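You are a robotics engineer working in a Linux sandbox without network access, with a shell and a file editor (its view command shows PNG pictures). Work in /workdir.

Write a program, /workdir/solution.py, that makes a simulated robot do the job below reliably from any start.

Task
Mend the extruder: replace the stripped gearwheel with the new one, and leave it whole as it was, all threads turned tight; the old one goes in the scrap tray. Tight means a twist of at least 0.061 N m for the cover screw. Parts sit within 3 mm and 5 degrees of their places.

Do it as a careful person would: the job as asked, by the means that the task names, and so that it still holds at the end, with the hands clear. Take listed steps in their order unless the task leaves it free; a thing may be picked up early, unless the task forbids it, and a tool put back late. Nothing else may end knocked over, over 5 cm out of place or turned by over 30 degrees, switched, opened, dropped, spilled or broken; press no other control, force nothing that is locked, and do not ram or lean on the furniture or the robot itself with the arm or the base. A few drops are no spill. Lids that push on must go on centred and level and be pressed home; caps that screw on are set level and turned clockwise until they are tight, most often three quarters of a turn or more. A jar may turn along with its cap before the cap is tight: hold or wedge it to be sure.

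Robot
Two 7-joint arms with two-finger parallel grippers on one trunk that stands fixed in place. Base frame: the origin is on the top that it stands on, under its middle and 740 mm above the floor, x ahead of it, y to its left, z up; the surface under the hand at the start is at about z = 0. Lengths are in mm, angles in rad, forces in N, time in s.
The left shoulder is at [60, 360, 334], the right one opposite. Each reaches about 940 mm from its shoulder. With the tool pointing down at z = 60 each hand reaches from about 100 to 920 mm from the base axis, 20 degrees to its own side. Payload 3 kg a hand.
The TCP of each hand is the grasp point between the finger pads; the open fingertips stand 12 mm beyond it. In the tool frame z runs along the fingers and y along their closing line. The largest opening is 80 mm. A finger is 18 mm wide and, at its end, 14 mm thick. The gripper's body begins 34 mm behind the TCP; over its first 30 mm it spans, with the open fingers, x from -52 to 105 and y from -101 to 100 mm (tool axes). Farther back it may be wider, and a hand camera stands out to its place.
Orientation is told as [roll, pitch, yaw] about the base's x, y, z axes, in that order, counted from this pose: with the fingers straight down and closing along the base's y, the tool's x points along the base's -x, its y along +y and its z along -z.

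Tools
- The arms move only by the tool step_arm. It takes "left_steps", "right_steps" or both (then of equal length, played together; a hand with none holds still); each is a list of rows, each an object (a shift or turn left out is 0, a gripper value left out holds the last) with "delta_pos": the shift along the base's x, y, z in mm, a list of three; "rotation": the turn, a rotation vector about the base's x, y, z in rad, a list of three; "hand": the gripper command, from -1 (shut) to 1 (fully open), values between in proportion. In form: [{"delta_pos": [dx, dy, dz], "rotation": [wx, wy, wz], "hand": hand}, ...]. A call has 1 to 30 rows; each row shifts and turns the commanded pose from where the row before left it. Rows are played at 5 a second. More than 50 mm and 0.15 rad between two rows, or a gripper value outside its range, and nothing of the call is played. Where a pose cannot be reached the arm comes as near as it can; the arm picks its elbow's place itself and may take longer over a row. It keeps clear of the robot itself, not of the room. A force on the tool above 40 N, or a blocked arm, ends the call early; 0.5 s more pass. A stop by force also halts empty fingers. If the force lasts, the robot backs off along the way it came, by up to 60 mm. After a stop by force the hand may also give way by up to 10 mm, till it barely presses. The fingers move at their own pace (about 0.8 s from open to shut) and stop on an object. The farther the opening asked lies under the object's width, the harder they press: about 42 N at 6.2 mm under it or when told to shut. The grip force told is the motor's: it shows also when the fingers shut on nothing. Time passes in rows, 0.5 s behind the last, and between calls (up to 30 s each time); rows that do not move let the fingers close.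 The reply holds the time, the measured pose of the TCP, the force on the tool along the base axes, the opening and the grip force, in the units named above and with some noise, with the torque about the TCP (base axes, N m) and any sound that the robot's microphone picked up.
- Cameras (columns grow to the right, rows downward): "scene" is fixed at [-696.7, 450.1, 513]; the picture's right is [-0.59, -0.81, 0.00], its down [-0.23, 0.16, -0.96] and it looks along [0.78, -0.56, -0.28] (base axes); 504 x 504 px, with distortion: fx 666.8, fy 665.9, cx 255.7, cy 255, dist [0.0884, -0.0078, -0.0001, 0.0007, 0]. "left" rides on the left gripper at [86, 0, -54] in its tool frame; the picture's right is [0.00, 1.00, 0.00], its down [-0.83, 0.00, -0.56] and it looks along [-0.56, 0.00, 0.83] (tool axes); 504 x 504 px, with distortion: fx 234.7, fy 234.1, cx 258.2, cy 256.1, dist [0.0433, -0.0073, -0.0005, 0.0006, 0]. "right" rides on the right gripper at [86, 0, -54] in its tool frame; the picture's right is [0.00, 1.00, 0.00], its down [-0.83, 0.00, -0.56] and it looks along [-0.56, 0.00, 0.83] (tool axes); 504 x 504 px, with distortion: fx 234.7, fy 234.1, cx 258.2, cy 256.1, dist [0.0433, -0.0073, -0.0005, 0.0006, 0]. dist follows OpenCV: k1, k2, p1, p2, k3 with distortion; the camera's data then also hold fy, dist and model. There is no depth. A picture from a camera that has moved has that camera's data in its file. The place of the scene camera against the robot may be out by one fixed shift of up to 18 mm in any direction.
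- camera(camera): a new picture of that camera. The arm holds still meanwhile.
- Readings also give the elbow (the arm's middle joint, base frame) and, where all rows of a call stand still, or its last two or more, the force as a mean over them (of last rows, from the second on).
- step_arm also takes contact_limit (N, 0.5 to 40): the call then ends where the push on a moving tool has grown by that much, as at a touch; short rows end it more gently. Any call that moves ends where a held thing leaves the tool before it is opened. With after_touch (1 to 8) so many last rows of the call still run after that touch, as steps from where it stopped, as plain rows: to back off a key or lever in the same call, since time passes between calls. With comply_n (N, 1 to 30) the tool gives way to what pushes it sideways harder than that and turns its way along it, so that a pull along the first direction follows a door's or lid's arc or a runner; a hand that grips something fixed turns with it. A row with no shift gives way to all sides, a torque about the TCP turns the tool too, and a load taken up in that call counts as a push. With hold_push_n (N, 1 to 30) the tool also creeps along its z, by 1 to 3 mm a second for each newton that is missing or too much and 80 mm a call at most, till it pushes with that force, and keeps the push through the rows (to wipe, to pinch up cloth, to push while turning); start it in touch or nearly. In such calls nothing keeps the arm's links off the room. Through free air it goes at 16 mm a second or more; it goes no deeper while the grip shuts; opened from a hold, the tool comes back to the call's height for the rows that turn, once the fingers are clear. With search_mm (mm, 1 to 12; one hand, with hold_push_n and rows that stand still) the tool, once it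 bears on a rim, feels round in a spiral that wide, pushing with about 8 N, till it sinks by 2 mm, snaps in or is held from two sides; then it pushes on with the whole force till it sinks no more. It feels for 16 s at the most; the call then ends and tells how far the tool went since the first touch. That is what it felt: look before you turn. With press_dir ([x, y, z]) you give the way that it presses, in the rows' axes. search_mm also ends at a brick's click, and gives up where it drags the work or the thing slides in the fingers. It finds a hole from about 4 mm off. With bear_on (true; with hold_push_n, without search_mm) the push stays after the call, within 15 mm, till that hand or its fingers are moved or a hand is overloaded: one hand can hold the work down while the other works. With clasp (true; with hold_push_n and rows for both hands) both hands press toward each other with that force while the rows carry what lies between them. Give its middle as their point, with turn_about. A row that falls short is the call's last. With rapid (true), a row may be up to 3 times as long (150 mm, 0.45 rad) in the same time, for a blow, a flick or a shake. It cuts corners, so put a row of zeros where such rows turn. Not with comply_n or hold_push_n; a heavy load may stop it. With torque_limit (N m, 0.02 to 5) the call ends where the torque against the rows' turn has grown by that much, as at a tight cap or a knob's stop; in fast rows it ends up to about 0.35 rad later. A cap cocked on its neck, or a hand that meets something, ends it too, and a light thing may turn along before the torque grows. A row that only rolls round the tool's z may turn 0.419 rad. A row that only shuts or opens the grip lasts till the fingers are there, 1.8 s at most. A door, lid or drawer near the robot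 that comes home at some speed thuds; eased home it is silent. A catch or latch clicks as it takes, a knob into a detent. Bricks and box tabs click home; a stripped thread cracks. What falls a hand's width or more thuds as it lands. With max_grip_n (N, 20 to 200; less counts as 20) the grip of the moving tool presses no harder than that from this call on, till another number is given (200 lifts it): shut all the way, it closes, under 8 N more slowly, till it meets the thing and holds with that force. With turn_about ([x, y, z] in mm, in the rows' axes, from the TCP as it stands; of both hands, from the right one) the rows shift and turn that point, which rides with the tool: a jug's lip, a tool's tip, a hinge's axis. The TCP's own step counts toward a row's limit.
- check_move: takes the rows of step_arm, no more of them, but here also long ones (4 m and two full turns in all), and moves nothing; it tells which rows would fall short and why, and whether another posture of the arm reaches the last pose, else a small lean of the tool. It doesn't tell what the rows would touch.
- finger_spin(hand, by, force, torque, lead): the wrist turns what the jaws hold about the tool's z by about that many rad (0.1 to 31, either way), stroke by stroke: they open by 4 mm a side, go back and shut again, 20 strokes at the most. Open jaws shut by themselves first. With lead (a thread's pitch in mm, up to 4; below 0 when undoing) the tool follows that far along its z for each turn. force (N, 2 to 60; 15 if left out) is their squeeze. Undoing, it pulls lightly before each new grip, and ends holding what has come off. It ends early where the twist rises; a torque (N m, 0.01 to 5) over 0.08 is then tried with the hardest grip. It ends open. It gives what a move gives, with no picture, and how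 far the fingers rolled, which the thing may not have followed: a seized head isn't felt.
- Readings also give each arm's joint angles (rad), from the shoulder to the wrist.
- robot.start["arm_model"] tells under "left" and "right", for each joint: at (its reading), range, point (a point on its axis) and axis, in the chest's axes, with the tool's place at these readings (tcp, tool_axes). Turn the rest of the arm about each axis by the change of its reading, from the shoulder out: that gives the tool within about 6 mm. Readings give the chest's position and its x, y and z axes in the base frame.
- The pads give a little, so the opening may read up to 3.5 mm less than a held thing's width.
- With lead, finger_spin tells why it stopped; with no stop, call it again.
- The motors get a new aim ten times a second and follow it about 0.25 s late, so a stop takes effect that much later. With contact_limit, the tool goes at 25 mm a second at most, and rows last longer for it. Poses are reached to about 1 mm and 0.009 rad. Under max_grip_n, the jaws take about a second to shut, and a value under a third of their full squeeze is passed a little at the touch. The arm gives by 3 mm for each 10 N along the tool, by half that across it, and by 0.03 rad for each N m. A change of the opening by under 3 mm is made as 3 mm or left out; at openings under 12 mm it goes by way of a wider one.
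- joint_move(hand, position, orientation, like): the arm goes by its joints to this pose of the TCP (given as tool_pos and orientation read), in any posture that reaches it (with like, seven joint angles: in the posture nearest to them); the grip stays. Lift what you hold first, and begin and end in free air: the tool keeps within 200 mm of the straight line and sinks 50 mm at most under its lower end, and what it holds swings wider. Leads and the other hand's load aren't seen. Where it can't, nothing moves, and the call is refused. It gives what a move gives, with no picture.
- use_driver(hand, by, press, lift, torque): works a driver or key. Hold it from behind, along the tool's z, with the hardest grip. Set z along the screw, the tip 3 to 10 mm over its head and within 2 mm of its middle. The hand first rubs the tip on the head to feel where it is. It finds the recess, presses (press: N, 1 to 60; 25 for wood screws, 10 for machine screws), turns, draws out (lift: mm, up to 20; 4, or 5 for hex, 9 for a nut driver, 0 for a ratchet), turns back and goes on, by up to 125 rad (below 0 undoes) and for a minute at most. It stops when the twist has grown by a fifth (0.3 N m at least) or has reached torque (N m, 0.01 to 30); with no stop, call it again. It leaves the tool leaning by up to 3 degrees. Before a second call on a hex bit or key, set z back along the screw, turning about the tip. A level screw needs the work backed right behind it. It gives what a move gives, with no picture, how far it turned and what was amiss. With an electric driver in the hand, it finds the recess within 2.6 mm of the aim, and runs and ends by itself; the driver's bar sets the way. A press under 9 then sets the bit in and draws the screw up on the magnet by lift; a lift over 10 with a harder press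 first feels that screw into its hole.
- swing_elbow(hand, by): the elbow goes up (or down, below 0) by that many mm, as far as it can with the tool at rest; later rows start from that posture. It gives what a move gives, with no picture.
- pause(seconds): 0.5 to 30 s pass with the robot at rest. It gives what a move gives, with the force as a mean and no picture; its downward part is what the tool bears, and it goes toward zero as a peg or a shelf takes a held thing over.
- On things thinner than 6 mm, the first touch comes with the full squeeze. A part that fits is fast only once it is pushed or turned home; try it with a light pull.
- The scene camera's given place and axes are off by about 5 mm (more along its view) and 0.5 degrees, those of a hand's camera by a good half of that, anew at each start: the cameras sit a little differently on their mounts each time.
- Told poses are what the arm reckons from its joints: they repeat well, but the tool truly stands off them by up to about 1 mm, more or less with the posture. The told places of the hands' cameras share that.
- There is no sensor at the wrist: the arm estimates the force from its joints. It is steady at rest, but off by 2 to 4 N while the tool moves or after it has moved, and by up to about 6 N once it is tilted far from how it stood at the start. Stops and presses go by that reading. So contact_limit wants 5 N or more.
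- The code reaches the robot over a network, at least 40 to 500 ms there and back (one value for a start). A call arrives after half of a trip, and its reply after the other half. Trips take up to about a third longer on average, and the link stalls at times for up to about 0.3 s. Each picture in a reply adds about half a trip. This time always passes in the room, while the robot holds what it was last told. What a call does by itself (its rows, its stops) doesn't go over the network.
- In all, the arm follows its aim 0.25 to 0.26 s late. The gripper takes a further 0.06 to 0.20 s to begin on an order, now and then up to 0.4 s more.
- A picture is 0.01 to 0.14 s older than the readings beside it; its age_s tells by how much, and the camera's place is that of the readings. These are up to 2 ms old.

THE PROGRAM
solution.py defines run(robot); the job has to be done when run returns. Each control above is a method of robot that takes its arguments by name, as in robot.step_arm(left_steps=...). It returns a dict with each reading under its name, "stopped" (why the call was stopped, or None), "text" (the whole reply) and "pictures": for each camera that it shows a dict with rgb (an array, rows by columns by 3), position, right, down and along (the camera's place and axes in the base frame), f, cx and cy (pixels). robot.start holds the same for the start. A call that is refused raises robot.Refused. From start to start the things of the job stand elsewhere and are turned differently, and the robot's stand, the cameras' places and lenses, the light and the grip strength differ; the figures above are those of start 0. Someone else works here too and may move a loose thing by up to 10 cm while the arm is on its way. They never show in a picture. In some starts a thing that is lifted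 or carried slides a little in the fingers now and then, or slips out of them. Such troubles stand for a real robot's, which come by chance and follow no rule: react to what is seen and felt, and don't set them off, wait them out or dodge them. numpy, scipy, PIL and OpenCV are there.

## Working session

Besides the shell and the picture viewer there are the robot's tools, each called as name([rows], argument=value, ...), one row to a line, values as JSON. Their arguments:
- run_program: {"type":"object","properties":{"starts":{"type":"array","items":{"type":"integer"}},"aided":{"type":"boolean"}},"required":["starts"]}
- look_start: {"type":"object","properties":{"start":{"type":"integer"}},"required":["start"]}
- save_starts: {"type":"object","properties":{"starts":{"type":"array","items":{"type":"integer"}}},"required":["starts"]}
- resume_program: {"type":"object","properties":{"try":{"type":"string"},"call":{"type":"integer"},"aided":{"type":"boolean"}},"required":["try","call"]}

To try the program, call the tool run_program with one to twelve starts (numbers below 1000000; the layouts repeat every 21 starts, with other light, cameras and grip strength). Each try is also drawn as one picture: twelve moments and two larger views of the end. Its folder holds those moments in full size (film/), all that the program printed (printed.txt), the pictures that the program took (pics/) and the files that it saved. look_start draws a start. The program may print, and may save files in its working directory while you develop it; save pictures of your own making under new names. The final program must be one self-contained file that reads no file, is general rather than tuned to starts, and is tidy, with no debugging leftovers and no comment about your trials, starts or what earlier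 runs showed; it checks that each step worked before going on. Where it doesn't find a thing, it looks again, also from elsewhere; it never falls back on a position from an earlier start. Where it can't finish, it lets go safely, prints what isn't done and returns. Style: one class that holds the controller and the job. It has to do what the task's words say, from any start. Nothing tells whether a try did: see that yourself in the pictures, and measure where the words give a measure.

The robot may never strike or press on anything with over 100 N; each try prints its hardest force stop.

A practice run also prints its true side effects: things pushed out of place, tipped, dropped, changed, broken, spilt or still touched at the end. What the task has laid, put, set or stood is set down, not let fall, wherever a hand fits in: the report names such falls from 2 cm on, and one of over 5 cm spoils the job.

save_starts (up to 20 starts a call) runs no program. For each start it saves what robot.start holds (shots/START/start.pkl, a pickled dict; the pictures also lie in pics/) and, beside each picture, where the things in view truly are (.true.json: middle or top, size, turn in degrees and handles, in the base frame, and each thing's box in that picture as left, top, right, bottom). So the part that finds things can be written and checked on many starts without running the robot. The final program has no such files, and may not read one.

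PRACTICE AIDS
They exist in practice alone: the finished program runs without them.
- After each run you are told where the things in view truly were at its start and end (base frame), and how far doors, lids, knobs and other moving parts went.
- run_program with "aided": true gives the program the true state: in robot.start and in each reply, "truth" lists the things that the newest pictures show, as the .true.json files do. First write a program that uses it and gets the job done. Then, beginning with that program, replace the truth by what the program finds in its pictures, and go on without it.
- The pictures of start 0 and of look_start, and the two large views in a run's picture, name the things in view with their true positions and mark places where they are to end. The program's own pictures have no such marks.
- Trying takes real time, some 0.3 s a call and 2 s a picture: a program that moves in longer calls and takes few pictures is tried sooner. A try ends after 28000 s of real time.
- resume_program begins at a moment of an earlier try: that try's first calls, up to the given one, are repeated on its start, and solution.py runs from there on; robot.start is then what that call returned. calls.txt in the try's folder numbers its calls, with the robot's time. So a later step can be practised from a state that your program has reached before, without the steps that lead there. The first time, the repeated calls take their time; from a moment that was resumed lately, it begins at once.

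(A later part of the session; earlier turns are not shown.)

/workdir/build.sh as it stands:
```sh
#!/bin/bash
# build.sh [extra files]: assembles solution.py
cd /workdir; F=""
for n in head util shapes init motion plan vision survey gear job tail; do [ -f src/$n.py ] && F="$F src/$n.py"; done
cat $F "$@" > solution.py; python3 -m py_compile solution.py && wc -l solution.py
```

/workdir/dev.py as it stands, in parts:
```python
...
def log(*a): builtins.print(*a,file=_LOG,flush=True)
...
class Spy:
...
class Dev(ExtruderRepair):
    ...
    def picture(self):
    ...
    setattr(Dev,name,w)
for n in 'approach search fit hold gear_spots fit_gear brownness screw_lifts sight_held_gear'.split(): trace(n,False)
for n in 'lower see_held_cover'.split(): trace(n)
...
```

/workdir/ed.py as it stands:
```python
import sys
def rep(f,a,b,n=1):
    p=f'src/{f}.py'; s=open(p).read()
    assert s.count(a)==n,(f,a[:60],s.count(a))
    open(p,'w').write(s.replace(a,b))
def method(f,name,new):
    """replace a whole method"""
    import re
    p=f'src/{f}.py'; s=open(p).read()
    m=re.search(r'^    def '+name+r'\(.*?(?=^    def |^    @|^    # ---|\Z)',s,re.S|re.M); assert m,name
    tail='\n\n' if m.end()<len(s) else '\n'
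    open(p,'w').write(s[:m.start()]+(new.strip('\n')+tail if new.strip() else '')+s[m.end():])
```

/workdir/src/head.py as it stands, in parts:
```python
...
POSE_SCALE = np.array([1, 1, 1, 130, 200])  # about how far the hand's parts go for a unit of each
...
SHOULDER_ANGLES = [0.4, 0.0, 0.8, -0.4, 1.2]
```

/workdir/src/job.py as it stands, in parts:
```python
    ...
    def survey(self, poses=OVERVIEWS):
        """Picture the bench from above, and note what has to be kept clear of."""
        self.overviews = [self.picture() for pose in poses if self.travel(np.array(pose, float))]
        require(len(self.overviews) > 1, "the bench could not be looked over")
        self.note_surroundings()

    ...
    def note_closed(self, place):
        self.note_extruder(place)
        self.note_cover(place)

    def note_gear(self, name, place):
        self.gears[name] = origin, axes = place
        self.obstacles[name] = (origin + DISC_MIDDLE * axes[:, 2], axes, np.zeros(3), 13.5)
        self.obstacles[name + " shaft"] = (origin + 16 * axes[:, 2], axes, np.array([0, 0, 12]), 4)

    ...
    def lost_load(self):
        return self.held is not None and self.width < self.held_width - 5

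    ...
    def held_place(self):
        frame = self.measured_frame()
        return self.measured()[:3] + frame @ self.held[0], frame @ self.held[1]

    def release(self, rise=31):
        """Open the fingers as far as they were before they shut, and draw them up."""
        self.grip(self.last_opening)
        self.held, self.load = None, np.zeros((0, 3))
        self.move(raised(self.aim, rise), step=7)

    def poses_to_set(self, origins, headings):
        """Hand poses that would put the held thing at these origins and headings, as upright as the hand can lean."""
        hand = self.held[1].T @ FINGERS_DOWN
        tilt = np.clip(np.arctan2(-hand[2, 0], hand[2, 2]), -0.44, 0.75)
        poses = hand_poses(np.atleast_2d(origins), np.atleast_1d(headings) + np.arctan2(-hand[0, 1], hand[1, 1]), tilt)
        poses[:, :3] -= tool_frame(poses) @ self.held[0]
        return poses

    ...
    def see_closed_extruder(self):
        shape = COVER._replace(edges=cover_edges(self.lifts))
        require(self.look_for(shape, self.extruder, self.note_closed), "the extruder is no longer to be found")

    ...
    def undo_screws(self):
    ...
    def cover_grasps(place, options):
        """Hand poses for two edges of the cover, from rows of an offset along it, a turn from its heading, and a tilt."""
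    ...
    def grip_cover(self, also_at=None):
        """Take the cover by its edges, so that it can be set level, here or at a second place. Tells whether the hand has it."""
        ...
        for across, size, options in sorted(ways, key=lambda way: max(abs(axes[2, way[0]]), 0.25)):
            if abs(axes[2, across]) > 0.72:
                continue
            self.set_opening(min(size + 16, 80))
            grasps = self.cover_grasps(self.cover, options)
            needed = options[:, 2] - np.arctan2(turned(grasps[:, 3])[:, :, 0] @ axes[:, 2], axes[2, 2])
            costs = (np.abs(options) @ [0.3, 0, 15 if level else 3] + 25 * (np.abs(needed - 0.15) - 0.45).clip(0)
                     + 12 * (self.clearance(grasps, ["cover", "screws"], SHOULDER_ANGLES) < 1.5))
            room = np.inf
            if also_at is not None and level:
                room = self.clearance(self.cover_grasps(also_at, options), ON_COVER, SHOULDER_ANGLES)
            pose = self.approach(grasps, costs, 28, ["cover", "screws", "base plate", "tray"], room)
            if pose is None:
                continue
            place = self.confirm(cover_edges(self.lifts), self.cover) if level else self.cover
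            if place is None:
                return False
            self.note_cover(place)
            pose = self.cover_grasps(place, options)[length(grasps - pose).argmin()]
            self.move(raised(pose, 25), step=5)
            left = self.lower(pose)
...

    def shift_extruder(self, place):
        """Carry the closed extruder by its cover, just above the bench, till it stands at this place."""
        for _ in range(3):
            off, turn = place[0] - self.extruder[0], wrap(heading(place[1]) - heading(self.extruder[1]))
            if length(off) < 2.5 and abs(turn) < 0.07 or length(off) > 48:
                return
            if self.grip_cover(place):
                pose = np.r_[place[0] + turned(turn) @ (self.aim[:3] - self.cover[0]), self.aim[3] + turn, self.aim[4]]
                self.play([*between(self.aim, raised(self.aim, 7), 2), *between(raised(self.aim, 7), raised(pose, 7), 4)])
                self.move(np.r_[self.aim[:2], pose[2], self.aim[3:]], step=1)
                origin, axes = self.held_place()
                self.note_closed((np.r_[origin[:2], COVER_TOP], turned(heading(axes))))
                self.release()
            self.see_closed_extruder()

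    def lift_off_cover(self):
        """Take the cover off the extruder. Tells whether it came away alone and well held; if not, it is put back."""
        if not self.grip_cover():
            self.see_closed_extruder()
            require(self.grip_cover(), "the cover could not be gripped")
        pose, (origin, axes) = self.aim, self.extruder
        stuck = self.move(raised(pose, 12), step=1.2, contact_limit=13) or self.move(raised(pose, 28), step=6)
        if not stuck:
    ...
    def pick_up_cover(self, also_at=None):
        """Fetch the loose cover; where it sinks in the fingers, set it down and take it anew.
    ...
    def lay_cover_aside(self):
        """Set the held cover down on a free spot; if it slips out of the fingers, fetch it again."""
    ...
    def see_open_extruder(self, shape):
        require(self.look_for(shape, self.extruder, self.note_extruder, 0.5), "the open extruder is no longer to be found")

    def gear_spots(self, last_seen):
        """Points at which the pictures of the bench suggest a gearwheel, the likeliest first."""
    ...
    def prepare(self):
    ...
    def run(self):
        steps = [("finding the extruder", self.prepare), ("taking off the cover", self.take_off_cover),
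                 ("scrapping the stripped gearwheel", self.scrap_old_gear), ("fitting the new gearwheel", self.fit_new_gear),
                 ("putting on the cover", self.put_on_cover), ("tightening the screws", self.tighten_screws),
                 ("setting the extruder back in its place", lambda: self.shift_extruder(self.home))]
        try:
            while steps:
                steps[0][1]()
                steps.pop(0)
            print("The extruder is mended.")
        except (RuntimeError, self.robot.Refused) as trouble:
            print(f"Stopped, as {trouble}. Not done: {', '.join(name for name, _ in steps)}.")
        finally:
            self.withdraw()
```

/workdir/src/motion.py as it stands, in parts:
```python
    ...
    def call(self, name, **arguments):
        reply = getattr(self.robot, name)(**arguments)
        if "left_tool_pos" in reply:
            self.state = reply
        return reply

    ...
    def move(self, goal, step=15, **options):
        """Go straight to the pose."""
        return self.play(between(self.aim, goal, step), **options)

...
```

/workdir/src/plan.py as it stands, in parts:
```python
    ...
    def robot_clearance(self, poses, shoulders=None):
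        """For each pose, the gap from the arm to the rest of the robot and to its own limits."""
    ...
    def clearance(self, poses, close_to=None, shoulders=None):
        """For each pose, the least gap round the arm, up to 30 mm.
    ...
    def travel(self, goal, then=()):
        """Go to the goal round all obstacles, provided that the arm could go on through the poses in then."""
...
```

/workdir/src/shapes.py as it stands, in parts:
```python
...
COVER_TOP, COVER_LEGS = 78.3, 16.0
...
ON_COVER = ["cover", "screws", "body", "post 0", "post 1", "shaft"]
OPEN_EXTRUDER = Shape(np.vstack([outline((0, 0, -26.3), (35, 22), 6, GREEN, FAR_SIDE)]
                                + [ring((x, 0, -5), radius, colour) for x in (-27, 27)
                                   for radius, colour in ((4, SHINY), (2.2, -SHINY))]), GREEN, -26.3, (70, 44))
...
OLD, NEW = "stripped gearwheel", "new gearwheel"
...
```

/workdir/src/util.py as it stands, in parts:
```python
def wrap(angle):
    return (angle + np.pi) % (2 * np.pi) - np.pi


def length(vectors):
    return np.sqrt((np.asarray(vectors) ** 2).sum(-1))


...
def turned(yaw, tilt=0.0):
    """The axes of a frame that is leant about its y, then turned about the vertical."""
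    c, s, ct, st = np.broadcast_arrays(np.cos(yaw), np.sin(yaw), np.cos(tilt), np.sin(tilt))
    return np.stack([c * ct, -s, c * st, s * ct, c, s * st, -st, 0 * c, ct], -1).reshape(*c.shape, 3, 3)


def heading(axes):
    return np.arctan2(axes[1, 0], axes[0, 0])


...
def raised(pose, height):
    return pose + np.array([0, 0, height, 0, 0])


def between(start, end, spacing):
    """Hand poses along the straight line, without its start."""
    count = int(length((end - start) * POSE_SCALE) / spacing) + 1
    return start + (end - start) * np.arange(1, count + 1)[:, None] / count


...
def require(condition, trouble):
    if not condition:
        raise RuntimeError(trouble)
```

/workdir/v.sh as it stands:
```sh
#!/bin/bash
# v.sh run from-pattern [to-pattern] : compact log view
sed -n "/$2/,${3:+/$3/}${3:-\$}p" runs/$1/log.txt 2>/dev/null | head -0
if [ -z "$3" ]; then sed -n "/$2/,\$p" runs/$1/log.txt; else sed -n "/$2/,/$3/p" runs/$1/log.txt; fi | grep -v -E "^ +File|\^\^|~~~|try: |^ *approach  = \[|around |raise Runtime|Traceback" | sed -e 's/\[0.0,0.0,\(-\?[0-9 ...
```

```bash
cd /workdir && W=200 ./v.sh 038_start63 '> put_on_cover' '> tighten'
```

```text
> put_on_cover t=456.9 
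pic43 t=475.8 [232.6,-299.6,106.6,-3.39,0.2] w=37.1
fit = (<[253.4,-304.7,78.3] -89.8> [0.7]) 
> pick_up_cover t=475.8 
> find_cover t=475.8 
> see_cover t=475.8 
pic44 t=480.2 [137.8,-36.0,102.4,-3.99,0.2] w=37.1
pic45 t=488.6 [154.2,-60.4,70.7,-0.99,0.2] w=37.1
fit = (<[142.3,-42.1,16.1] [0.2,0.6,-44.1]> [0.89,0.94]) 
fit = (<[142.3,-42.1,16.0] [-0.1,-0.6,135.9]> [0.76,0.79]) 
see_cover = True 
> grip_cover t=488.6 
pic46 t=494.2 [142.7,-41.9,43.0,-0.76,-0.2] w=56.1
fit = (<[141.8,-42.0,16.1] [0.2,0.6,-44.0]> [0.71]) 
lower ([141.8,-41.92,15.16,-0.77,-0.2]) = 0.44 
hold = True 
grip_cover = True 
pic47 t=500.4 [141.9,-41.6,43.0,-0.76,-0.2] w=38.8 cov[142,-42,26]y-44t1 scr[123,-24,31]y49t1 scr[161,-61,31]y-158t1
fit = (<[140.6,-41.0,43.0] [-0.8,3.1,-43.9]> [0.16]) 
fit = (<[139.4,-40.5,43.4] [-16.3,4.6,-42.7]> [0.24]) 
fit = (<[141.9,-41.5,34.1] [-0.4,0.3,-43.8]> [0.55]) 
fit = (<[142.0,-41.6,34.1] [-0.4,0.3,-43.8]> [0.56]) 
see_held_cover () = 9.61 
! t=502.6 step_arm {'stopped': "stopped in row 6 (left hand): touch"} [142.4, -42.6, 25.1] [1.3, 0.2, 1.6]
lower ([141.84,-41.88,15.12,-0.77,-0.2]) = 9.98 
> find_cover t=505.6 
> see_cover t=505.6 
pic48 t=508.5 [157.3,-56.9,70.9,-0.79,0.2] w=55.9 cov[145,-39,8]y-45t0 scr[126,-21,13]y48t0 scr[163,-59,13]y-159t0
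pic49 t=510.3 [153.6,-60.3,70.7,-0.99,0.2] w=55.9
fit = (<[144.4,-38.8,16.4] [2.3,1.0,-44.8]> [0.91,0.9]) 
fit = (<[144.4,-38.8,16.4] [-2.4,-1.0,135.2]> [0.77,0.76]) 
see_cover = True 
> grip_cover t=510.3 
pic50 t=514.5 [144.2,-39.0,43.7,-0.77,-0.2] w=55.9
fit = (<[143.5,-38.5,16.4] [2.3,1.0,-44.8]> [0.7]) 
lower ([143.6,-38.31,15.45,-0.78,-0.2]) = -0.15 
hold = True 
grip_cover = True 
pic51 t=520.8 [143.8,-38.5,43.9,-0.77,-0.2] w=39.3 cov[144,-39,36]y-45t0 scr[125,-21,42]y48t0 scr[163,-59,42]y-159t0
fit = (<[143.9,-38.4,44.9] [0,-0.1,-44.3]> [0.38]) 
fit = (<[144.6,-39.2,44.5] [0.1,-0.3,-44.3]> [0.37]) 
fit = (<[143.2,-37.7,43.0] [0.1,-3.7,-44.6]> [0.29]) 
fit = (<[141.2,-36.2,34.7] [-0.6,2.2,-43.9]> [0.15]) 
see_held_cover () = 0.01 
pick_up_cover = True 
pic52 t=525.9 [253.8,-304.9,105.2,-1.56,-0.2] w=39.3 cov[254,-306,98]y-90t0 scr[253,-279,103]y3t0 scr[253,-332,103]y156t0
fit = (<[253.9,-304.9,106.2] [0.6,0.1,-89.5]> [0.26]) 
fit = (<[254.0,-304.3,106.5] [1.0,0.1,-89.0]> [0.25]) 
fit = (<[253.7,-304.0,104.4] [1.0,-3.6,-90.0]> [0.14]) 
fit = (<[253.5,-305.6,94.6] [0.8,2.8,-90.6]> [0.14]) 
see_held_cover () = -0.04 
> seat_cover t=525.9 
> feel_home t=527.4 
! t=530.9 step_arm {'stopped': "stopped in row 8 (left hand): touch"} [252.9, -304.4, 84.0] [1.0, -1.1, 0.6]
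lower ([253.26,-304.69,77.27,-1.57,-0.2] 2 9) = 6.73 
! t=535.3 step_arm {'stopped': "stopped in row 10 (left hand): touch"} [253.9, -304.6, 80.2] [1.3, 1.2, 1.4]
lower ([253.66,-305.3,77.27,-1.57,-0.2] 2 9) = 2.93 
! t=537.2 step_arm {'stopped': "stopped in row 6 (left hand): touch"} [254.2, -304.6, 80.2] [1.2, 1.4, 1.5]
! t=541.6 step_arm {'stopped': "stopped in row 9 (left hand): touch"} [254.1, -304.9, 80.5] [0.4, 1.2, 0.7]
lower ([253.26,-305.49,77.27,-1.57,-0.2] 2 9) = 3.23 
! t=543.5 step_arm {'stopped': "stopped in row 6 (left hand): touch"} [254.1, -304.9, 80.4] [0.8, 1.3, 0.7]
! t=547.1 step_arm {'stopped': "stopped in row 5 (left hand): touch"} [253.8, -304.0, 84.8] [0, -0.2, 0.6]
lower ([253.66,-303.7,77.27,-1.57,-0.2] 2 9) = 7.53 
! t=551.9 step_arm {'stopped': "stopped in row 11 (left hand): touch"} [253.7, -305.5, 77.7] [1.4, 0.4, 1.7]
lower ([253.26,-305.49,77.27,-1.57,-0.2] 2 9) = 0.43 
! t=553.7 step_arm {'stopped': "stopped in row 6 (left hand): touch"} [253.9, -305.6, 77.7] [1.2, 0.7, 2.1]
feel_home = True 
seat_cover = True 
> tighten_screws t=556.6 
```

```bash
cd /workdir && for s in 44 58 63 73; do echo $s; grep -E "bod\[|> (take_off|scrap_old|fit_new|put_on|tighten|turn_screw|shift)" runs/038_start$s/log.txt | sed -E 's/.*(bod\[[^ ]*).*/\1/; s/ *> ([a-z_]*) call [0-9]* t=[0-9.]*/\1/' | tr '\n' ' '; echo; done
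```

```text
44
bod[253,-405,37]y-90t0 shift_extruder (<[257.7,-376.7,78.3] [0.0,0.0,-90.1]>) bod[257,-376,37]y-90t0 take_off_cover  turn_screw (0 7.10) turn_screw (1 7.10) bod[258,-375,37]y-90t0 scrap_old_gear  fit_new_gear  put_on_cover  tighten_screws  turn_screw (0 -6.50) bod[259,-374,37]y-91t0 turn_screw (1 -6.50) turn_screw (1 -1.00) turn_screw (0 -1.00) bod[263,-374,37]y-97t0 bod[262,-373,37]y-99t0 shift_extruder (<[253.7,-404.7,78.3] [0.0,0.0,-90.1]>) bod[261,-375,37]y-99t0 bod[261,-375,37]y-98t0 bod[261,-376,37]y-98t0 
58
bod[253,-305,37]y-90t0 take_off_cover  turn_screw (0 7.10) bod[253,-304,37]y-90t0 turn_screw (1 6.48) bod[253,-305,37]y-90t0 scrap_old_gear  fit_new_gear  put_on_cover  tighten_screws  turn_screw (0 -6.50) bod[253,-305,37]y-89t0 bod[253,-305,37]y-92t0 turn_screw (1 -6.50) bod[252,-305,37]y-96t0 turn_screw (1 -1.00) turn_screw (0 -1.12) bod[252,-305,37]y-98t0 bod[252,-305,37]y-99t0 shift_extruder (<[252.7,-304.7,78.3] [0.0,0.0,-90.1]>) bod[253,-305,37]y-90t0 
63
bod[253,-305,37]y-90t0 take_off_cover  turn_screw (0 7.10) bod[253,-304,37]y-90t0 turn_screw (1 5.48) bod[254,-305,37]y-90t0 scrap_old_gear  fit_new_gear  put_on_cover  tighten_screws  turn_screw (0 -6.50) bod[254,-306,37]y-90t0 bod[254,-306,37]y-91t0 turn_screw (1 -6.50) bod[253,-305,37]y-93t0 turn_screw (1 -1.12) turn_screw (0 -1.12) bod[252,-305,37]y-96t0 shift_extruder (<[252.9,-304.5,78.3] [0.0,0.0,-89.8]>) bod[253,-306,37]y-90t0 
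73
bod[253,-205,37]y-90t0 take_off_cover  turn_screw (0 7.10) bod[253,-204,37]y-90t0 turn_screw (1 6.60) bod[254,-205,37]y-90t0 scrap_old_gear  fit_new_gear  put_on_cover  tighten_screws  turn_screw (0 -6.50) bod[255,-204,37]y-91t0 turn_screw (1 -6.50) bod[254,-204,37]y-92t0 turn_screw (1 -1.12) turn_screw (0 -1.62) bod[254,-204,37]y-93t0 shift_extruder (<[252.8,-205.2,78.3] [0.0,0.0,-90.0]>) 
```

```bash
cd /workdir && python3 - <<'E'
from ed import *
method('plan','approach','''
    def approach(self, poses, costs, rise=0.0, close_to=None, later=None):
        """Go to rise mm above the best of these poses that there is room for. Returns that pose, or None.

        later holds, for each pose, one at the extruder that the hand will have to take afterwards.
        """
        gaps = self.clearance(poses, close_to, SHOULDER_ANGLES)
        if later is not None:
            gaps = np.minimum(gaps, self.clearance(later, ON_COVER, SHOULDER_ANGLES))
        for height, near in ((rise / 2, close_to), (rise, None)) if rise else ():
            fit = gaps > 1.5
            gaps[fit] = np.minimum(gaps[fit], self.clearance(raised(poses[fit], height), near, SHOULDER_ANGLES))
        scores = np.where(gaps > 1.5, 6 * np.log(gaps.clip(1, 16)) - costs, -np.inf)
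        for pose in self.failed:
            scores -= 8 * (length((poses - pose) * POSE_SCALE) < 50)
        for _ in range(8):
            best = poses[scores.argmax()]
            if scores.max() == -np.inf or self.lost_load():
                break
            then = [best] if rise else []
            if later is not None and length((later[scores.argmax()] - best) * POSE_SCALE) < 70:
                then.append(later[scores.argmax()])
            if self.travel(raised(best, rise), then):
                return best
            scores[length((poses - best) * POSE_SCALE) < 25] = -np.inf
            scores += 0.12 * self.robot_clearance(poses, SHOULDER_ANGLES).clip(max=30)
        return None
''')
rep('job','''            room = np.inf
            if also_at is not None and level:
                room = self.clearance(self.cover_grasps(also_at, options), ON_COVER, SHOULDER_ANGLES)
            pose = self.approach(grasps, costs, 28, ["cover", "screws", "base plate", "tray"], room)
''','''            later = self.cover_grasps(also_at, options) if level and also_at is not None else None
            pose = self.approach(grasps, costs, 28, ["cover", "screws", "base plate", "tray"], later)
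''')
method('job','shift_extruder','''
    def shift_extruder(self, place):
        """Carry the closed extruder by its cover, just above the bench, to this place. Tells whether it stands there."""
        for tries_left in (3, 2, 1, 0):
            off, turn = place[0] - self.extruder[0], wrap(heading(place[1]) - heading(self.extruder[1]))
            there = length(off) < 2.5 and abs(turn) < 0.07
            if there or length(off) > 48 or not tries_left:
                return there
            if self.grip_cover(place):
                start = self.aim
                end = np.r_[place[0] + turned(turn) @ (start[:3] - self.cover[0]), start[3] + turn, start[4]]
                if self.play([*between(start, raised(start, 7), 2), *between(raised(start, 7), raised(end, 7), 4)]):
                    self.failed.append(start)
                self.move(np.r_[self.aim[:2], end[2], self.aim[3:]], step=1)
                origin, axes = self.held_place()
                self.note_closed((np.r_[origin[:2], COVER_TOP], turned(heading(axes))))
                self.release()
            self.see_closed_extruder()

    def put_back_extruder(self):
        require(self.shift_extruder(self.home), "the extruder could not be set where it stood")
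''')
rep('job','lambda: self.shift_extruder(self.home))','self.put_back_extruder)')
E
cat > x1.py <<'E'
class Drop(Dev):
    frac=None
    def play(self,poses,**o):
        if self.frac is not None and self.held is not None and inspect.stack()[1].function=='travel':
            k=max(1,int(self.frac*len(poses))); self.frac=None
            super().play(poses[:k])
            self.call('step_arm',left_steps=[{'hand':(self.width+8)/40-1},{},{}]); self.call('step_arm',left_steps=[{'hand':-1}])
            log('DROP from',self.aim,self.width); self.picture()
            return 'slipped'
        return super().play(poses,**o)
def run(robot):
    x=Drop(Spy(robot)); rs=np.random.default_rng(int(abs(robot.start['left_tool_pos'][1])*10+robot.start['left_gripper_width']*10))
    try:
        x.prepare(); x.undo_screws(); x.survey(); x.first_overviews=x.overviews
        x.note_gear(NEW,(np.r_[x.gear_spots(None)[0][:2],0],np.eye(3))); x.lift_off_cover()
        for n in range(6):
            x.frac=rs.uniform(0.05,0.9); log('DROP planned',x.frac)
            x.lay_cover_aside()
            x.see_open_extruder(OPEN_EXTRUDER)
            for _ in range(3):
                if x.pick_up_cover(x.extruder) and x.approach(x.poses_to_set(x.extruder[0],heading(x.extruder[1])),0,28,ON_COVER) is not None: break
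                x.lay_cover_aside()
    except Exception: log(traceback.format_exc())
    log('END',x.robot.n,x.robot.t)
E
./build.sh dev.py x1.py
```

```text
1718 solution.py
```

run_program(starts=[64,65,67,70], aided=true)

```text
start 64: the program ran to its end; ended at 587 s after 424 calls; force stops 0; side effects: none; picture: runs/039_start64/film.png
truly, at the start (base frame, mm): gearwheel middle [337.0, -282.0, 16.0], turned -37.0 degrees; extruder cover middle [253.0, -155.0, 70.0], turned -90.0 degrees; cover screw middle [253.0, -128.0, 75.0], turned -90.0 degrees; cover screw middle [253.0, -182.0, 75.0], turned -90.0 degrees; stripped gearwheel middle [253.0, -160.0, 62.0], turned -90.0 degrees; scrap top [248.0, -5.0, 4.0], turned -90.0 degrees; red hex driver middle [237.0, -366.0, 78.0], turned -105.0 degrees; extruder leaflet middle [476.0, -183.0, 133.0], turned -88.0 degrees; blue hex driver middle [363.0, 140.0, 83.0], turned -90.0 degrees; purple knob middle [225.0, -501.0, 10.0], turned -75.0 degrees; brown mailer left lid wing middle [276.0, -602.0, 2.0], turned to 0.0 degrees (shut 90.0, open 0.0); tool stand middle [217.0, -313.0, 23.0], turned -105.0 degrees; brown mailer left back ear middle [184.0, -588.0, 2.0], turned to 0.0 degrees (shut 90.0, open 0.0); mailer leaflet middle [554.0, -710.0, 133.0], turned -90.0 degrees; brown mailer tuck flap middle [360.0, -710.0, 2.0], turned to -0.0 degrees (shut 90.0, open 0.0); brown mailer lid middle [275.0, -710.0, 2.0], turned to -0.0 degrees (shut 90.0, open 0.0)
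truly, at the end (base frame, mm): gearwheel middle [337.0, -282.0, 16.0], turned -37.0 degrees; extruder cover middle [131.0, -154.0, 11.0], turned -65.0 degrees; cover screw middle [119.0, -129.0, 8.0], turned 68.0 degrees; cover screw middle [192.0, -160.0, 3.0], turned 168.0 degrees; stripped gearwheel middle [252.0, -164.0, 62.0], turned -83.0 degrees; scrap top [248.0, -5.0, 4.0], turned -90.0 degrees; red hex driver middle [237.0, -366.0, 78.0], turned -105.0 degrees; extruder leaflet middle [476.0, -183.0, 133.0], turned -88.0 degrees; tool stand middle [217.0, -313.0, 23.0], turned -105.0 degrees; extruder body middle [251.0, -159.0, 37.0], turned -88.0 degrees; brown mailer left lid wing middle [276.0, -602.0, 2.0], turned to 0.0 degrees (shut 90.0, open 0.0); brown mailer left back ear middle [184.0, -588.0, 2.0], turned to 0.0 degrees (shut 90.0, open 0.0); brown mailer right inner wall middle [95.0, -902.0, 2.0], turned to 0.0 degrees (shut 90.0, open 0.0); brown mailer right wall top middle [95.0, -870.0, 2.0], turned to 0.0 degrees (shut 90.0, open 0.0); scrap tray middle [248.0, -5.0, 13.0], turned -90.0 degrees; brown mailer right outer wall middle [95.0, -837.0, 2.0], turned to 0.0 degrees (shut 90.0, open 0.0)
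truly, parts that move: brown mailer left lid wing turns from 90 (shut) to 0 (open) degrees: 0 at the start, 0 to 0 on the way, 0 at the end; brown mailer left back ear turns from 90 (shut) to 0 (open) degrees: 0 at the start, 0 to 0 on the way, 0 at the end; brown mailer tuck flap turns from 90 (shut) to 0 (open) degrees: -0 at the start, -0 to -0 on the way, -0 at the end; brown mailer lid turns from 90 (shut) to 0 (open) degrees: -0 at the start, -0 to -0 on the way, -0 at the end; brown mailer left inner wall turns from 90 (shut) to 0 (open) degrees: 0 at the start, 0 to 0 on the way, 0 at the end; brown mailer left wall top turns from 90 (shut) to 0 (open) degrees: 0 at the start, 0 to 0 on the way, 0 at the end; brown mailer right front ear turns from 90 (shut) to 0 (open) degrees: -0 at the start, -0 to -0 on the way, -0 at the end; brown mailer right inner wall turns from 90 (shut) to 0 (open) degrees: 0 at the start, 0 to 0 on the way, 0 at the end

start 65: the program ran to its end; ended at 588 s after 336 calls; force stops 0; side effects: none; picture: runs/039_start65/film.png
truly, at the start (base frame, mm): gearwheel middle [339.0, -247.0, 16.0], turned 176.0 degrees; extruder cover middle [253.0, -405.0, 70.0], turned -90.0 degrees; cover screw middle [253.0, -378.0, 75.0], turned -90.0 degrees; cover screw middle [253.0, -432.0, 75.0], turned -90.0 degrees; stripped gearwheel middle [253.0, -410.0, 62.0], turned -90.0 degrees; scrap top [248.0, -255.0, 4.0], turned -90.0 degrees; blue hex driver middle [363.0, -110.0, 83.0], turned -90.0 degrees; print head leaflet middle [532.0, 135.0, 133.0], turned -90.0 degrees; extruder leaflet middle [475.0, -424.0, 133.0], turned -92.0 degrees; red hex driver middle [204.0, -612.0, 78.0], turned -70.0 degrees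; extruder body middle [253.0, -405.0, 37.0], turned -90.0 degrees; front cowl middle [345.0, 5.0, 15.0], turned -90.0 degrees; scrap tray middle [248.0, -255.0, 13.0], turned -90.0 degrees; fan grille middle [258.0, -95.0, 16.0], turned -90.0 degrees; print head jig middle [308.0, 135.0, 33.0], turned -90.0 degrees; tool stand middle [157.0, -580.0, 23.0], turned -70.0 degrees
truly, at the end (base frame, mm): gearwheel middle [339.0, -247.0, 16.0], turned 176.0 degrees; extruder cover middle [168.0, -302.0, 12.0], turned -84.0 degrees; cover screw middle [142.0, -330.0, 3.0], turned -56.0 degrees; stripped gearwheel middle [258.0, -382.0, 62.0], turned -90.0 degrees; scrap top [248.0, -255.0, 4.0], turned -90.0 degrees; scrap tray middle [248.0, -255.0, 13.0], turned -90.0 degrees; extruder body middle [258.0, -377.0, 37.0], turned -90.0 degrees; fan grille middle [258.0, -95.0, 16.0], turned -90.0 degrees; extruder leaflet middle [475.0, -424.0, 133.0], turned -92.0 degrees; red hex driver middle [204.0, -612.0, 78.0], turned -70.0 degrees; tool stand middle [157.0, -580.0, 23.0], turned -70.0 degrees; brown mailer front wall middle [5.0, -960.0, 2.0], turned to 0.0 degrees (shut 90.0, open 0.0); brown mailer middle [95.0, -960.0, 2.0], turned -90.0 degrees; brown mailer right front ear middle [6.0, -1082.0, 2.0], turned to -0.0 degrees (shut 90.0, open 0.0); brown mailer right outer wall middle [95.0, -1087.0, 2.0], turned to 0.0 degrees (shut 90.0, open 0.0); brown mailer left front ear middle [6.0, -838.0, 2.0], turned to -0.0 degrees (shut 90.0, open 0.0)
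truly, parts that move: brown mailer left inner wall turns from 90 (shut) to 0 (open) degrees: 0 at the start, 0 to 0 on the way, 0 at the end; brown mailer front wall turns from 90 (shut) to 0 (open) degrees: 0 at the start, 0 to 0 on the way, 0 at the end; brown mailer right front ear turns from 90 (shut) to 0 (open) degrees: -0 at the start, -0 to -0 on the way, -0 at the end; brown mailer right outer wall turns from 90 (shut) to 0 (open) degrees: 0 at the start, 0 to 0 on the way, 0 at the end; brown mailer left front ear turns from 90 (shut) to 0 (open) degrees: -0 at the start, -0 to -0 on the way, -0 at the end

start 67: the program ran to its end; ended at 477 s after 317 calls; force stops 0; side effects: none; picture: runs/039_start67/film.png
truly, at the start (base frame, mm): gearwheel middle [314.0, -334.0, 16.0], turned 3.0 degrees; extruder cover middle [253.0, -205.0, 70.0], turned -90.0 degrees; cover screw middle [253.0, -178.0, 75.0], turned -90.0 degrees; cover screw middle [253.0, -232.0, 75.0], turned -90.0 degrees; stripped gearwheel middle [253.0, -210.0, 62.0], turned -90.0 degrees; red hex driver middle [256.0, -420.0, 78.0], turned -90.0 degrees; extruder leaflet middle [499.0, -224.0, 133.0], turned -76.0 degrees; purple knob middle [225.0, -551.0, 10.0], turned -75.0 degrees; brown mailer left lid wing middle [276.0, -652.0, 2.0], turned to 0.0 degrees (shut 90.0, open 0.0); blue hex driver middle [363.0, 90.0, 83.0], turned -90.0 degrees; mailer leaflet middle [554.0, -760.0, 133.0], turned -90.0 degrees; tool stand middle [223.0, -374.0, 23.0], turned -90.0 degrees; brown mailer left back ear middle [184.0, -638.0, 2.0], turned to 0.0 degrees (shut 90.0, open 0.0); brown mailer tuck flap middle [360.0, -760.0, 2.0], turned to -0.0 degrees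 (shut 90.0, open 0.0); brown mailer lid middle [275.0, -760.0, 2.0], turned to -0.0 degrees (shut 90.0, open 0.0); brown mailer back wall middle [186.0, -760.0, 2.0], turned to -0.0 degrees (shut 90.0, open 0.0)
truly, at the end (base frame, mm): gearwheel middle [314.0, -334.0, 16.0], turned 3.0 degrees; stripped gearwheel middle [253.0, -209.0, 62.0], turned -90.0 degrees; extruder leaflet middle [499.0, -224.0, 133.0], turned -76.0 degrees; red hex driver middle [256.0, -420.0, 78.0], turned -90.0 degrees; tool stand middle [223.0, -374.0, 23.0], turned -90.0 degrees; extruder body middle [253.0, -204.0, 37.0], turned -90.0 degrees; purple knob middle [225.0, -551.0, 10.0], turned -75.0 degrees; brown mailer left lid wing middle [276.0, -652.0, 2.0], turned to 0.0 degrees (shut 90.0, open 0.0); brown mailer right inner wall middle [95.0, -952.0, 2.0], turned to 0.0 degrees (shut 90.0, open 0.0); brown mailer right wall top middle [95.0, -920.0, 2.0], turned to 0.0 degrees (shut 90.0, open 0.0); brown mailer right outer wall middle [95.0, -887.0, 2.0], turned to 0.0 degrees (shut 90.0, open 0.0); brown mailer right front ear middle [6.0, -882.0, 2.0], turned to -0.0 degrees (shut 90.0, open 0.0); blue pulley middle [225.0, -968.0, 10.0], turned -90.0 degrees; scrap tray middle [248.0, -55.0, 13.0], turned -90.0 degrees; brown mailer right back ear middle [185.0, -882.0, 2.0], turned to 0.0 degrees (shut 90.0, open 0.0); brown mailer left back ear middle [184.0, -638.0, 2.0], turned to 0.0 degrees (shut 90.0, open 0.0)
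truly, parts that move: brown mailer left lid wing turns from 90 (shut) to 0 (open) degrees: 0 at the start, 0 to 0 on the way, 0 at the end; brown mailer left back ear turns from 90 (shut) to 0 (open) degrees: 0 at the start, 0 to 0 on the way, 0 at the end; brown mailer tuck flap turns from 90 (shut) to 0 (open) degrees: -0 at the start, -0 to -0 on the way, -0 at the end; brown mailer lid turns from 90 (shut) to 0 (open) degrees: -0 at the start, -0 to -0 on the way, -0 at the end; brown mailer back wall turns from 90 (shut) to 0 (open) degrees: -0 at the start, -0 to -0 on the way, -0 at the end; brown mailer left inner wall turns from 90 (shut) to 0 (open) degrees: 0 at the start, 0 to 0 on the way, 0 at the end; brown mailer left wall top turns from 90 (shut) to 0 (open) degrees: 0 at the start, 0 to 0 on the way, 0 at the end; brown mailer front wall turns from 90 (shut) to 0 (open) degrees: 0 at the start, 0 to 0 on the way, 0 at the end

start 70: the program ran to its end; ended at 471 s after 253 calls; force stops 0; side effects: none; picture: runs/039_start70/film.png
truly, at the start (base frame, mm): gearwheel middle [141.0, -220.0, 16.0], turned -106.0 degrees; extruder cover middle [253.0, -155.0, 70.0], turned -90.0 degrees; cover screw middle [253.0, -128.0, 75.0], turned -90.0 degrees; cover screw middle [253.0, -182.0, 75.0], turned -90.0 degrees; scrap top [248.0, -5.0, 4.0], turned -90.0 degrees; extruder leaflet middle [490.0, -153.0, 133.0], turned -91.0 degrees; red hex driver middle [319.0, -387.0, 78.0], turned -88.0 degrees; blue hex driver middle [363.0, 140.0, 83.0], turned -90.0 degrees; brown mailer left lid wing middle [276.0, -602.0, 2.0], turned to 0.0 degrees (shut 90.0, open 0.0); mailer leaflet middle [554.0, -710.0, 133.0], turned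 -90.0 degrees; brown mailer tuck flap middle [360.0, -710.0, 2.0], turned to -0.0 degrees (shut 90.0, open 0.0); purple knob middle [225.0, -501.0, 10.0], turned -75.0 degrees; brown mailer lid middle [275.0, -710.0, 2.0], turned to -0.0 degrees (shut 90.0, open 0.0); tool stand middle [285.0, -342.0, 23.0], turned -88.0 degrees; scrap tray middle [248.0, -5.0, 13.0], turned -90.0 degrees; brown mailer right lid wing middle [276.0, -818.0, 2.0], turned to 0.0 degrees (shut 90.0, open 0.0)
truly, at the end (base frame, mm): gearwheel middle [141.0, -220.0, 16.0], turned -106.0 degrees; extruder cover middle [160.0, -66.0, 8.0], turned 1.0 degrees; cover screw middle [297.0, -123.0, 11.0], turned 55.0 degrees; stripped gearwheel middle [254.0, -160.0, 62.0], turned -90.0 degrees; scrap top [248.0, -5.0, 4.0], turned -90.0 degrees; scrap tray middle [248.0, -5.0, 13.0], turned -90.0 degrees; extruder body middle [254.0, -155.0, 37.0], turned -90.0 degrees; fan grille middle [258.0, 155.0, 16.0], turned -90.0 degrees; blue hex driver middle [363.0, 140.0, 83.0], turned -90.0 degrees; tool stand middle [285.0, -342.0, 23.0], turned -88.0 degrees; extruder leaflet middle [490.0, -153.0, 133.0], turned -91.0 degrees; red hex driver middle [319.0, -387.0, 78.0], turned -88.0 degrees; front cowl middle [345.0, 255.0, 15.0], turned -90.0 degrees; purple knob middle [225.0, -501.0, 10.0], turned -75.0 degrees
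truly, parts that move: brown mailer left lid wing turns from 90 (shut) to 0 (open) degrees: 0 at the start, 0 to 0 on the way, 0 at the end; brown mailer tuck flap turns from 90 (shut) to 0 (open) degrees: -0 at the start, -0 to -0 on the way, -0 at the end; brown mailer lid turns from 90 (shut) to 0 (open) degrees: -0 at the start, -0 to -0 on the way, -0 at the end; brown mailer right lid wing turns from 90 (shut) to 0 (open) degrees: 0 at the start, 0 to 0 on the way, 0 at the end; brown mailer left inner wall turns from 90 (shut) to 0 (open) degrees: 0 at the start, 0 to 0 on the way, 0 at the end
```

```bash
cd /workdir; for s in 64 65 67 70; do echo "== $s"; awk '/DROP planned/{c=1} c' runs/039_start$s/log.txt | grep -E "DROP|cov\[|Error|END|pick_up_cover +=|grip_cover +=|see_cover +=|search " | sed -E 's/pic([0-9]+) call [0-9]+ t=[0-9.]+ \[[^]]*\] w=[0-9.]+/p\1/; s/^ *//; s/ (old|tra|drv|new)\[[^ ]*//g' | cut -c1-170 | head -50; done
```

```text
== 64
DROP planned 0.60860595094903
DROP from [ 156.46 -166.79  103.83   -2.17    0.  ] 0.0
p19 cov[157,-166,8]y-122t0 scr[171,-144,13]y98t0 scr[143,-188,13]y88t0
see_cover  = True 
grip_cover  = True 
p23 cov[157,-166,36]y-122t0 scr[171,-144,41]y98t0 scr[143,-188,41]y90t0
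pick_up_cover  = True 
p24 cov[134,-146,33]y2t0 scr[108,-146,38]y-138t0 scr[161,-145,38]y-146t0
p25 cov[135,-147,8]y2t0 scr[108,-147,13]y-138t0 scr[161,-145,13]y-146t0
see_cover  = True 
grip_cover  = True 
p29 cov[135,-146,36]y2t0 scr[108,-147,41]y-138t0 scr[161,-145,41]y-146t0
pick_up_cover  = True 
DROP planned 0.054509661132021964
DROP from [ 251.54 -153.33  104.06   -1.54    0.1 ] 0.0
p30 cov[252,-153,70]y-88t0 scr[251,-127,80]y129t0 scr[252,-181,80]y122t0
see_cover  = False 
search  = <[251.7,-152.3,78.1] [-0.8,-0.7,-88.1]> 
see_cover  = False 
search  = <[251.7,-152.3,78.5] [-0.7,-0.7,-88.1]> 
see_cover  = False 
search  = <[251.7,-152.3,78.3] [-0.6,-0.6,-88.1]> 
see_cover  = False 
search  = <[251.7,-152.3,78.4] [-0.6,-0.7,-88.1]> 
see_cover  = False 
search  = <[417.0,-319.1,56.0] [-5.5,5.0,-85.8]> 
see_cover  = True 
grip_cover  = False 
see_cover  = False 
search  = <[251.7,-152.5,78.0] [-0.5,-0.2,-87.8]> 
see_cover  = False 
search  = <[251.7,-152.6,78.3] [-0.5,-0.3,-87.8]> 
see_cover  = False 
search  = <[251.7,-152.5,78.1] [-0.5,-0.2,-87.8]> 
see_cover  = False 
search  = <[251.7,-152.5,78.2] [-0.5,-0.3,-87.8]> 
see_cover  = False 
search  = <[251.6,-152.1,77.8] [1.6,0.8,91.8]> 
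see_cover  = True 
grip_cover  = True 
p72 cov[252,-153,98]y-88t0 scr[251,-127,103]y129t0 scr[253,-181,103]y121t0 bod[251,-159,37]y-88t0
pick_up_cover  = True cpu 25
p73 cov[127,-178,32]y-133t0 scr[145,-158,37]y85t0 scr[108,-198,37]y77t0
p74 cov[127,-178,8]y-132t0 scr[145,-159,13]y85t0 scr[108,-199,13]y77t0
see_cover  = True 
grip_cover  = True 
p78 cov[127,-178,35]y-132t0 scr[145,-158,40]y85t0 scr[108,-198,40]y77t0
pick_up_cover  = True 
DROP planned 0.2918719332983181
DROP from [ 224.92 -162.8   103.56   -1.72   -0.01] 0.0
== 65
DROP planned 0.48921353507982507
DROP from [ 203.93 -288.25  103.77   -2.77   -0.  ] 0.0
p37 cov[168,-302,12]y-84t173 scr[161,-274,4]y-97t95 scr[142,-330,3]y-56t78
see_cover  = False 
search  = <[167.9,-301.7,10.0] [-4.3,3.7,-83.3]> 
see_cover  = True 
grip_cover  = False 
see_cover  = True 
grip_cover  = False 
see_cover  = True 
grip_cover  = False 
see_cover  = True 
grip_cover  = False 
see_cover  = True 
grip_cover  = False 
see_cover  = True 
grip_cover  = False 
raise RuntimeError(trouble)
RuntimeError: the cover could not be picked up
END 336 587.5
== 67
DROP planned 0.2963898398253471
DROP from [ 213.29 -188.52  111.78   -1.01   -0.  ] 0.0
p19 cov[184,-194,8]y-59t1 scr[169,-171,13]y19t1 scr[197,-218,13]y97t1
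see_cover  = False 
search  = <[182.9,-193.6,15.8] [1.3,-0.5,-59.3]> 
see_cover  = True 
grip_cover  = True 
p28 cov[184,-195,36]y-59t1 scr[170,-171,42]y19t1 scr[198,-218,42]y97t1
pick_up_cover  = False cpu 5
p29 cov[150,-42,31]y-180t2 scr[177,-41,37]y-102t2 scr[123,-41,35]y-27t2
p30 cov[151,-37,8]y-178t0 scr[178,-35,13]y-101t0 scr[124,-37,13]y-25t0
see_cover  = True 
grip_cover  = True 
p34 cov[151,-37,36]y-178t0 scr[178,-35,41]y-102t0 scr[124,-37,41]y-25t0
pick_up_cover  = True 
DROP planned 0.4904175615529456
DROP from [ 198.78 -101.91   88.93   -1.18   -0.16] 0.0
p35 cov[155,-119,16]y-80t165 scr[132,-91,8]y-113t180 scr[135,-147,3]y129t78
see_cover  = False 
search  = <[153.9,-118.3,15.1] [-10.5,7.0,-79.9]> 
see_cover  = True 
grip_cover  = True 
p44 cov[154,-119,44]y-79t165 scr[135,-146,3]y119t78
pick_up_cover  = True cpu 5
p45 cov[87,-181,40]y-91t166
p46 cov[85,-181,8]y-89t180
see_cover  = True 
p49 cov[57,-117,8]y-89t180
grip_cover  = False 
see_cover  = False 
search  = <[471.7,-370.6,59.1] [52.9,2.2,-75.7]> 
see_cover  = True 
grip_cover  = False 
see_cover  = True 
grip_cover  = False 
see_cover  = True 
grip_cover  = False 
see_cover  = True 
grip_cover  = False 
see_cover  = True 
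grip_cover  = False 
raise RuntimeError(trouble)
RuntimeError: the cover could not be picked up
END 317 477.3
== 70
DROP planned 0.1154100551999388
DROP from [ 259.89 -148.09  103.81   -1.46    0.  ] 10.1
p19 cov[272,-160,68]y-43t68 scr[297,-123,11]y55t78 scr[292,-168,48]y113t89
p20 cov[335,-158,12]y-157t173 scr[279,-178,11]y141t78
see_cover  = False 
search  = <[333.5,-158.7,12.1] [1.4,-4.0,-157.0]> 
see_cover  = True 
grip_cover  = True 
p28 cov[335,-158,40]y-157t173
pick_up_cover  = True cpu 5
p29 cov[154,-77,38]y135t179
p30 cov[153,-77,8]y136t180
see_cover  = True 
grip_cover  = True 
p34 cov[153,-77,35]y136t180
pick_up_cover  = False 
p35 cov[160,-49,35]y0t180
p36 cov[160,-50,8]y1t180
see_cover  = True 
grip_cover  = True 
p39 cov[159,-51,36]y1t180
pick_up_cover  = False 
p40 cov[160,-65,39]y0t177
p41 cov[159,-66,8]y0t180
see_cover  = True 
grip_cover  = True 
p44 cov[159,-66,34]y1t179
pick_up_cover  = False 
p45 cov[160,-66,38]y0t177
DROP planned 0.18115421641579588
TypeError: 'NoneType' object is not subscriptable
END 253 470.9
```

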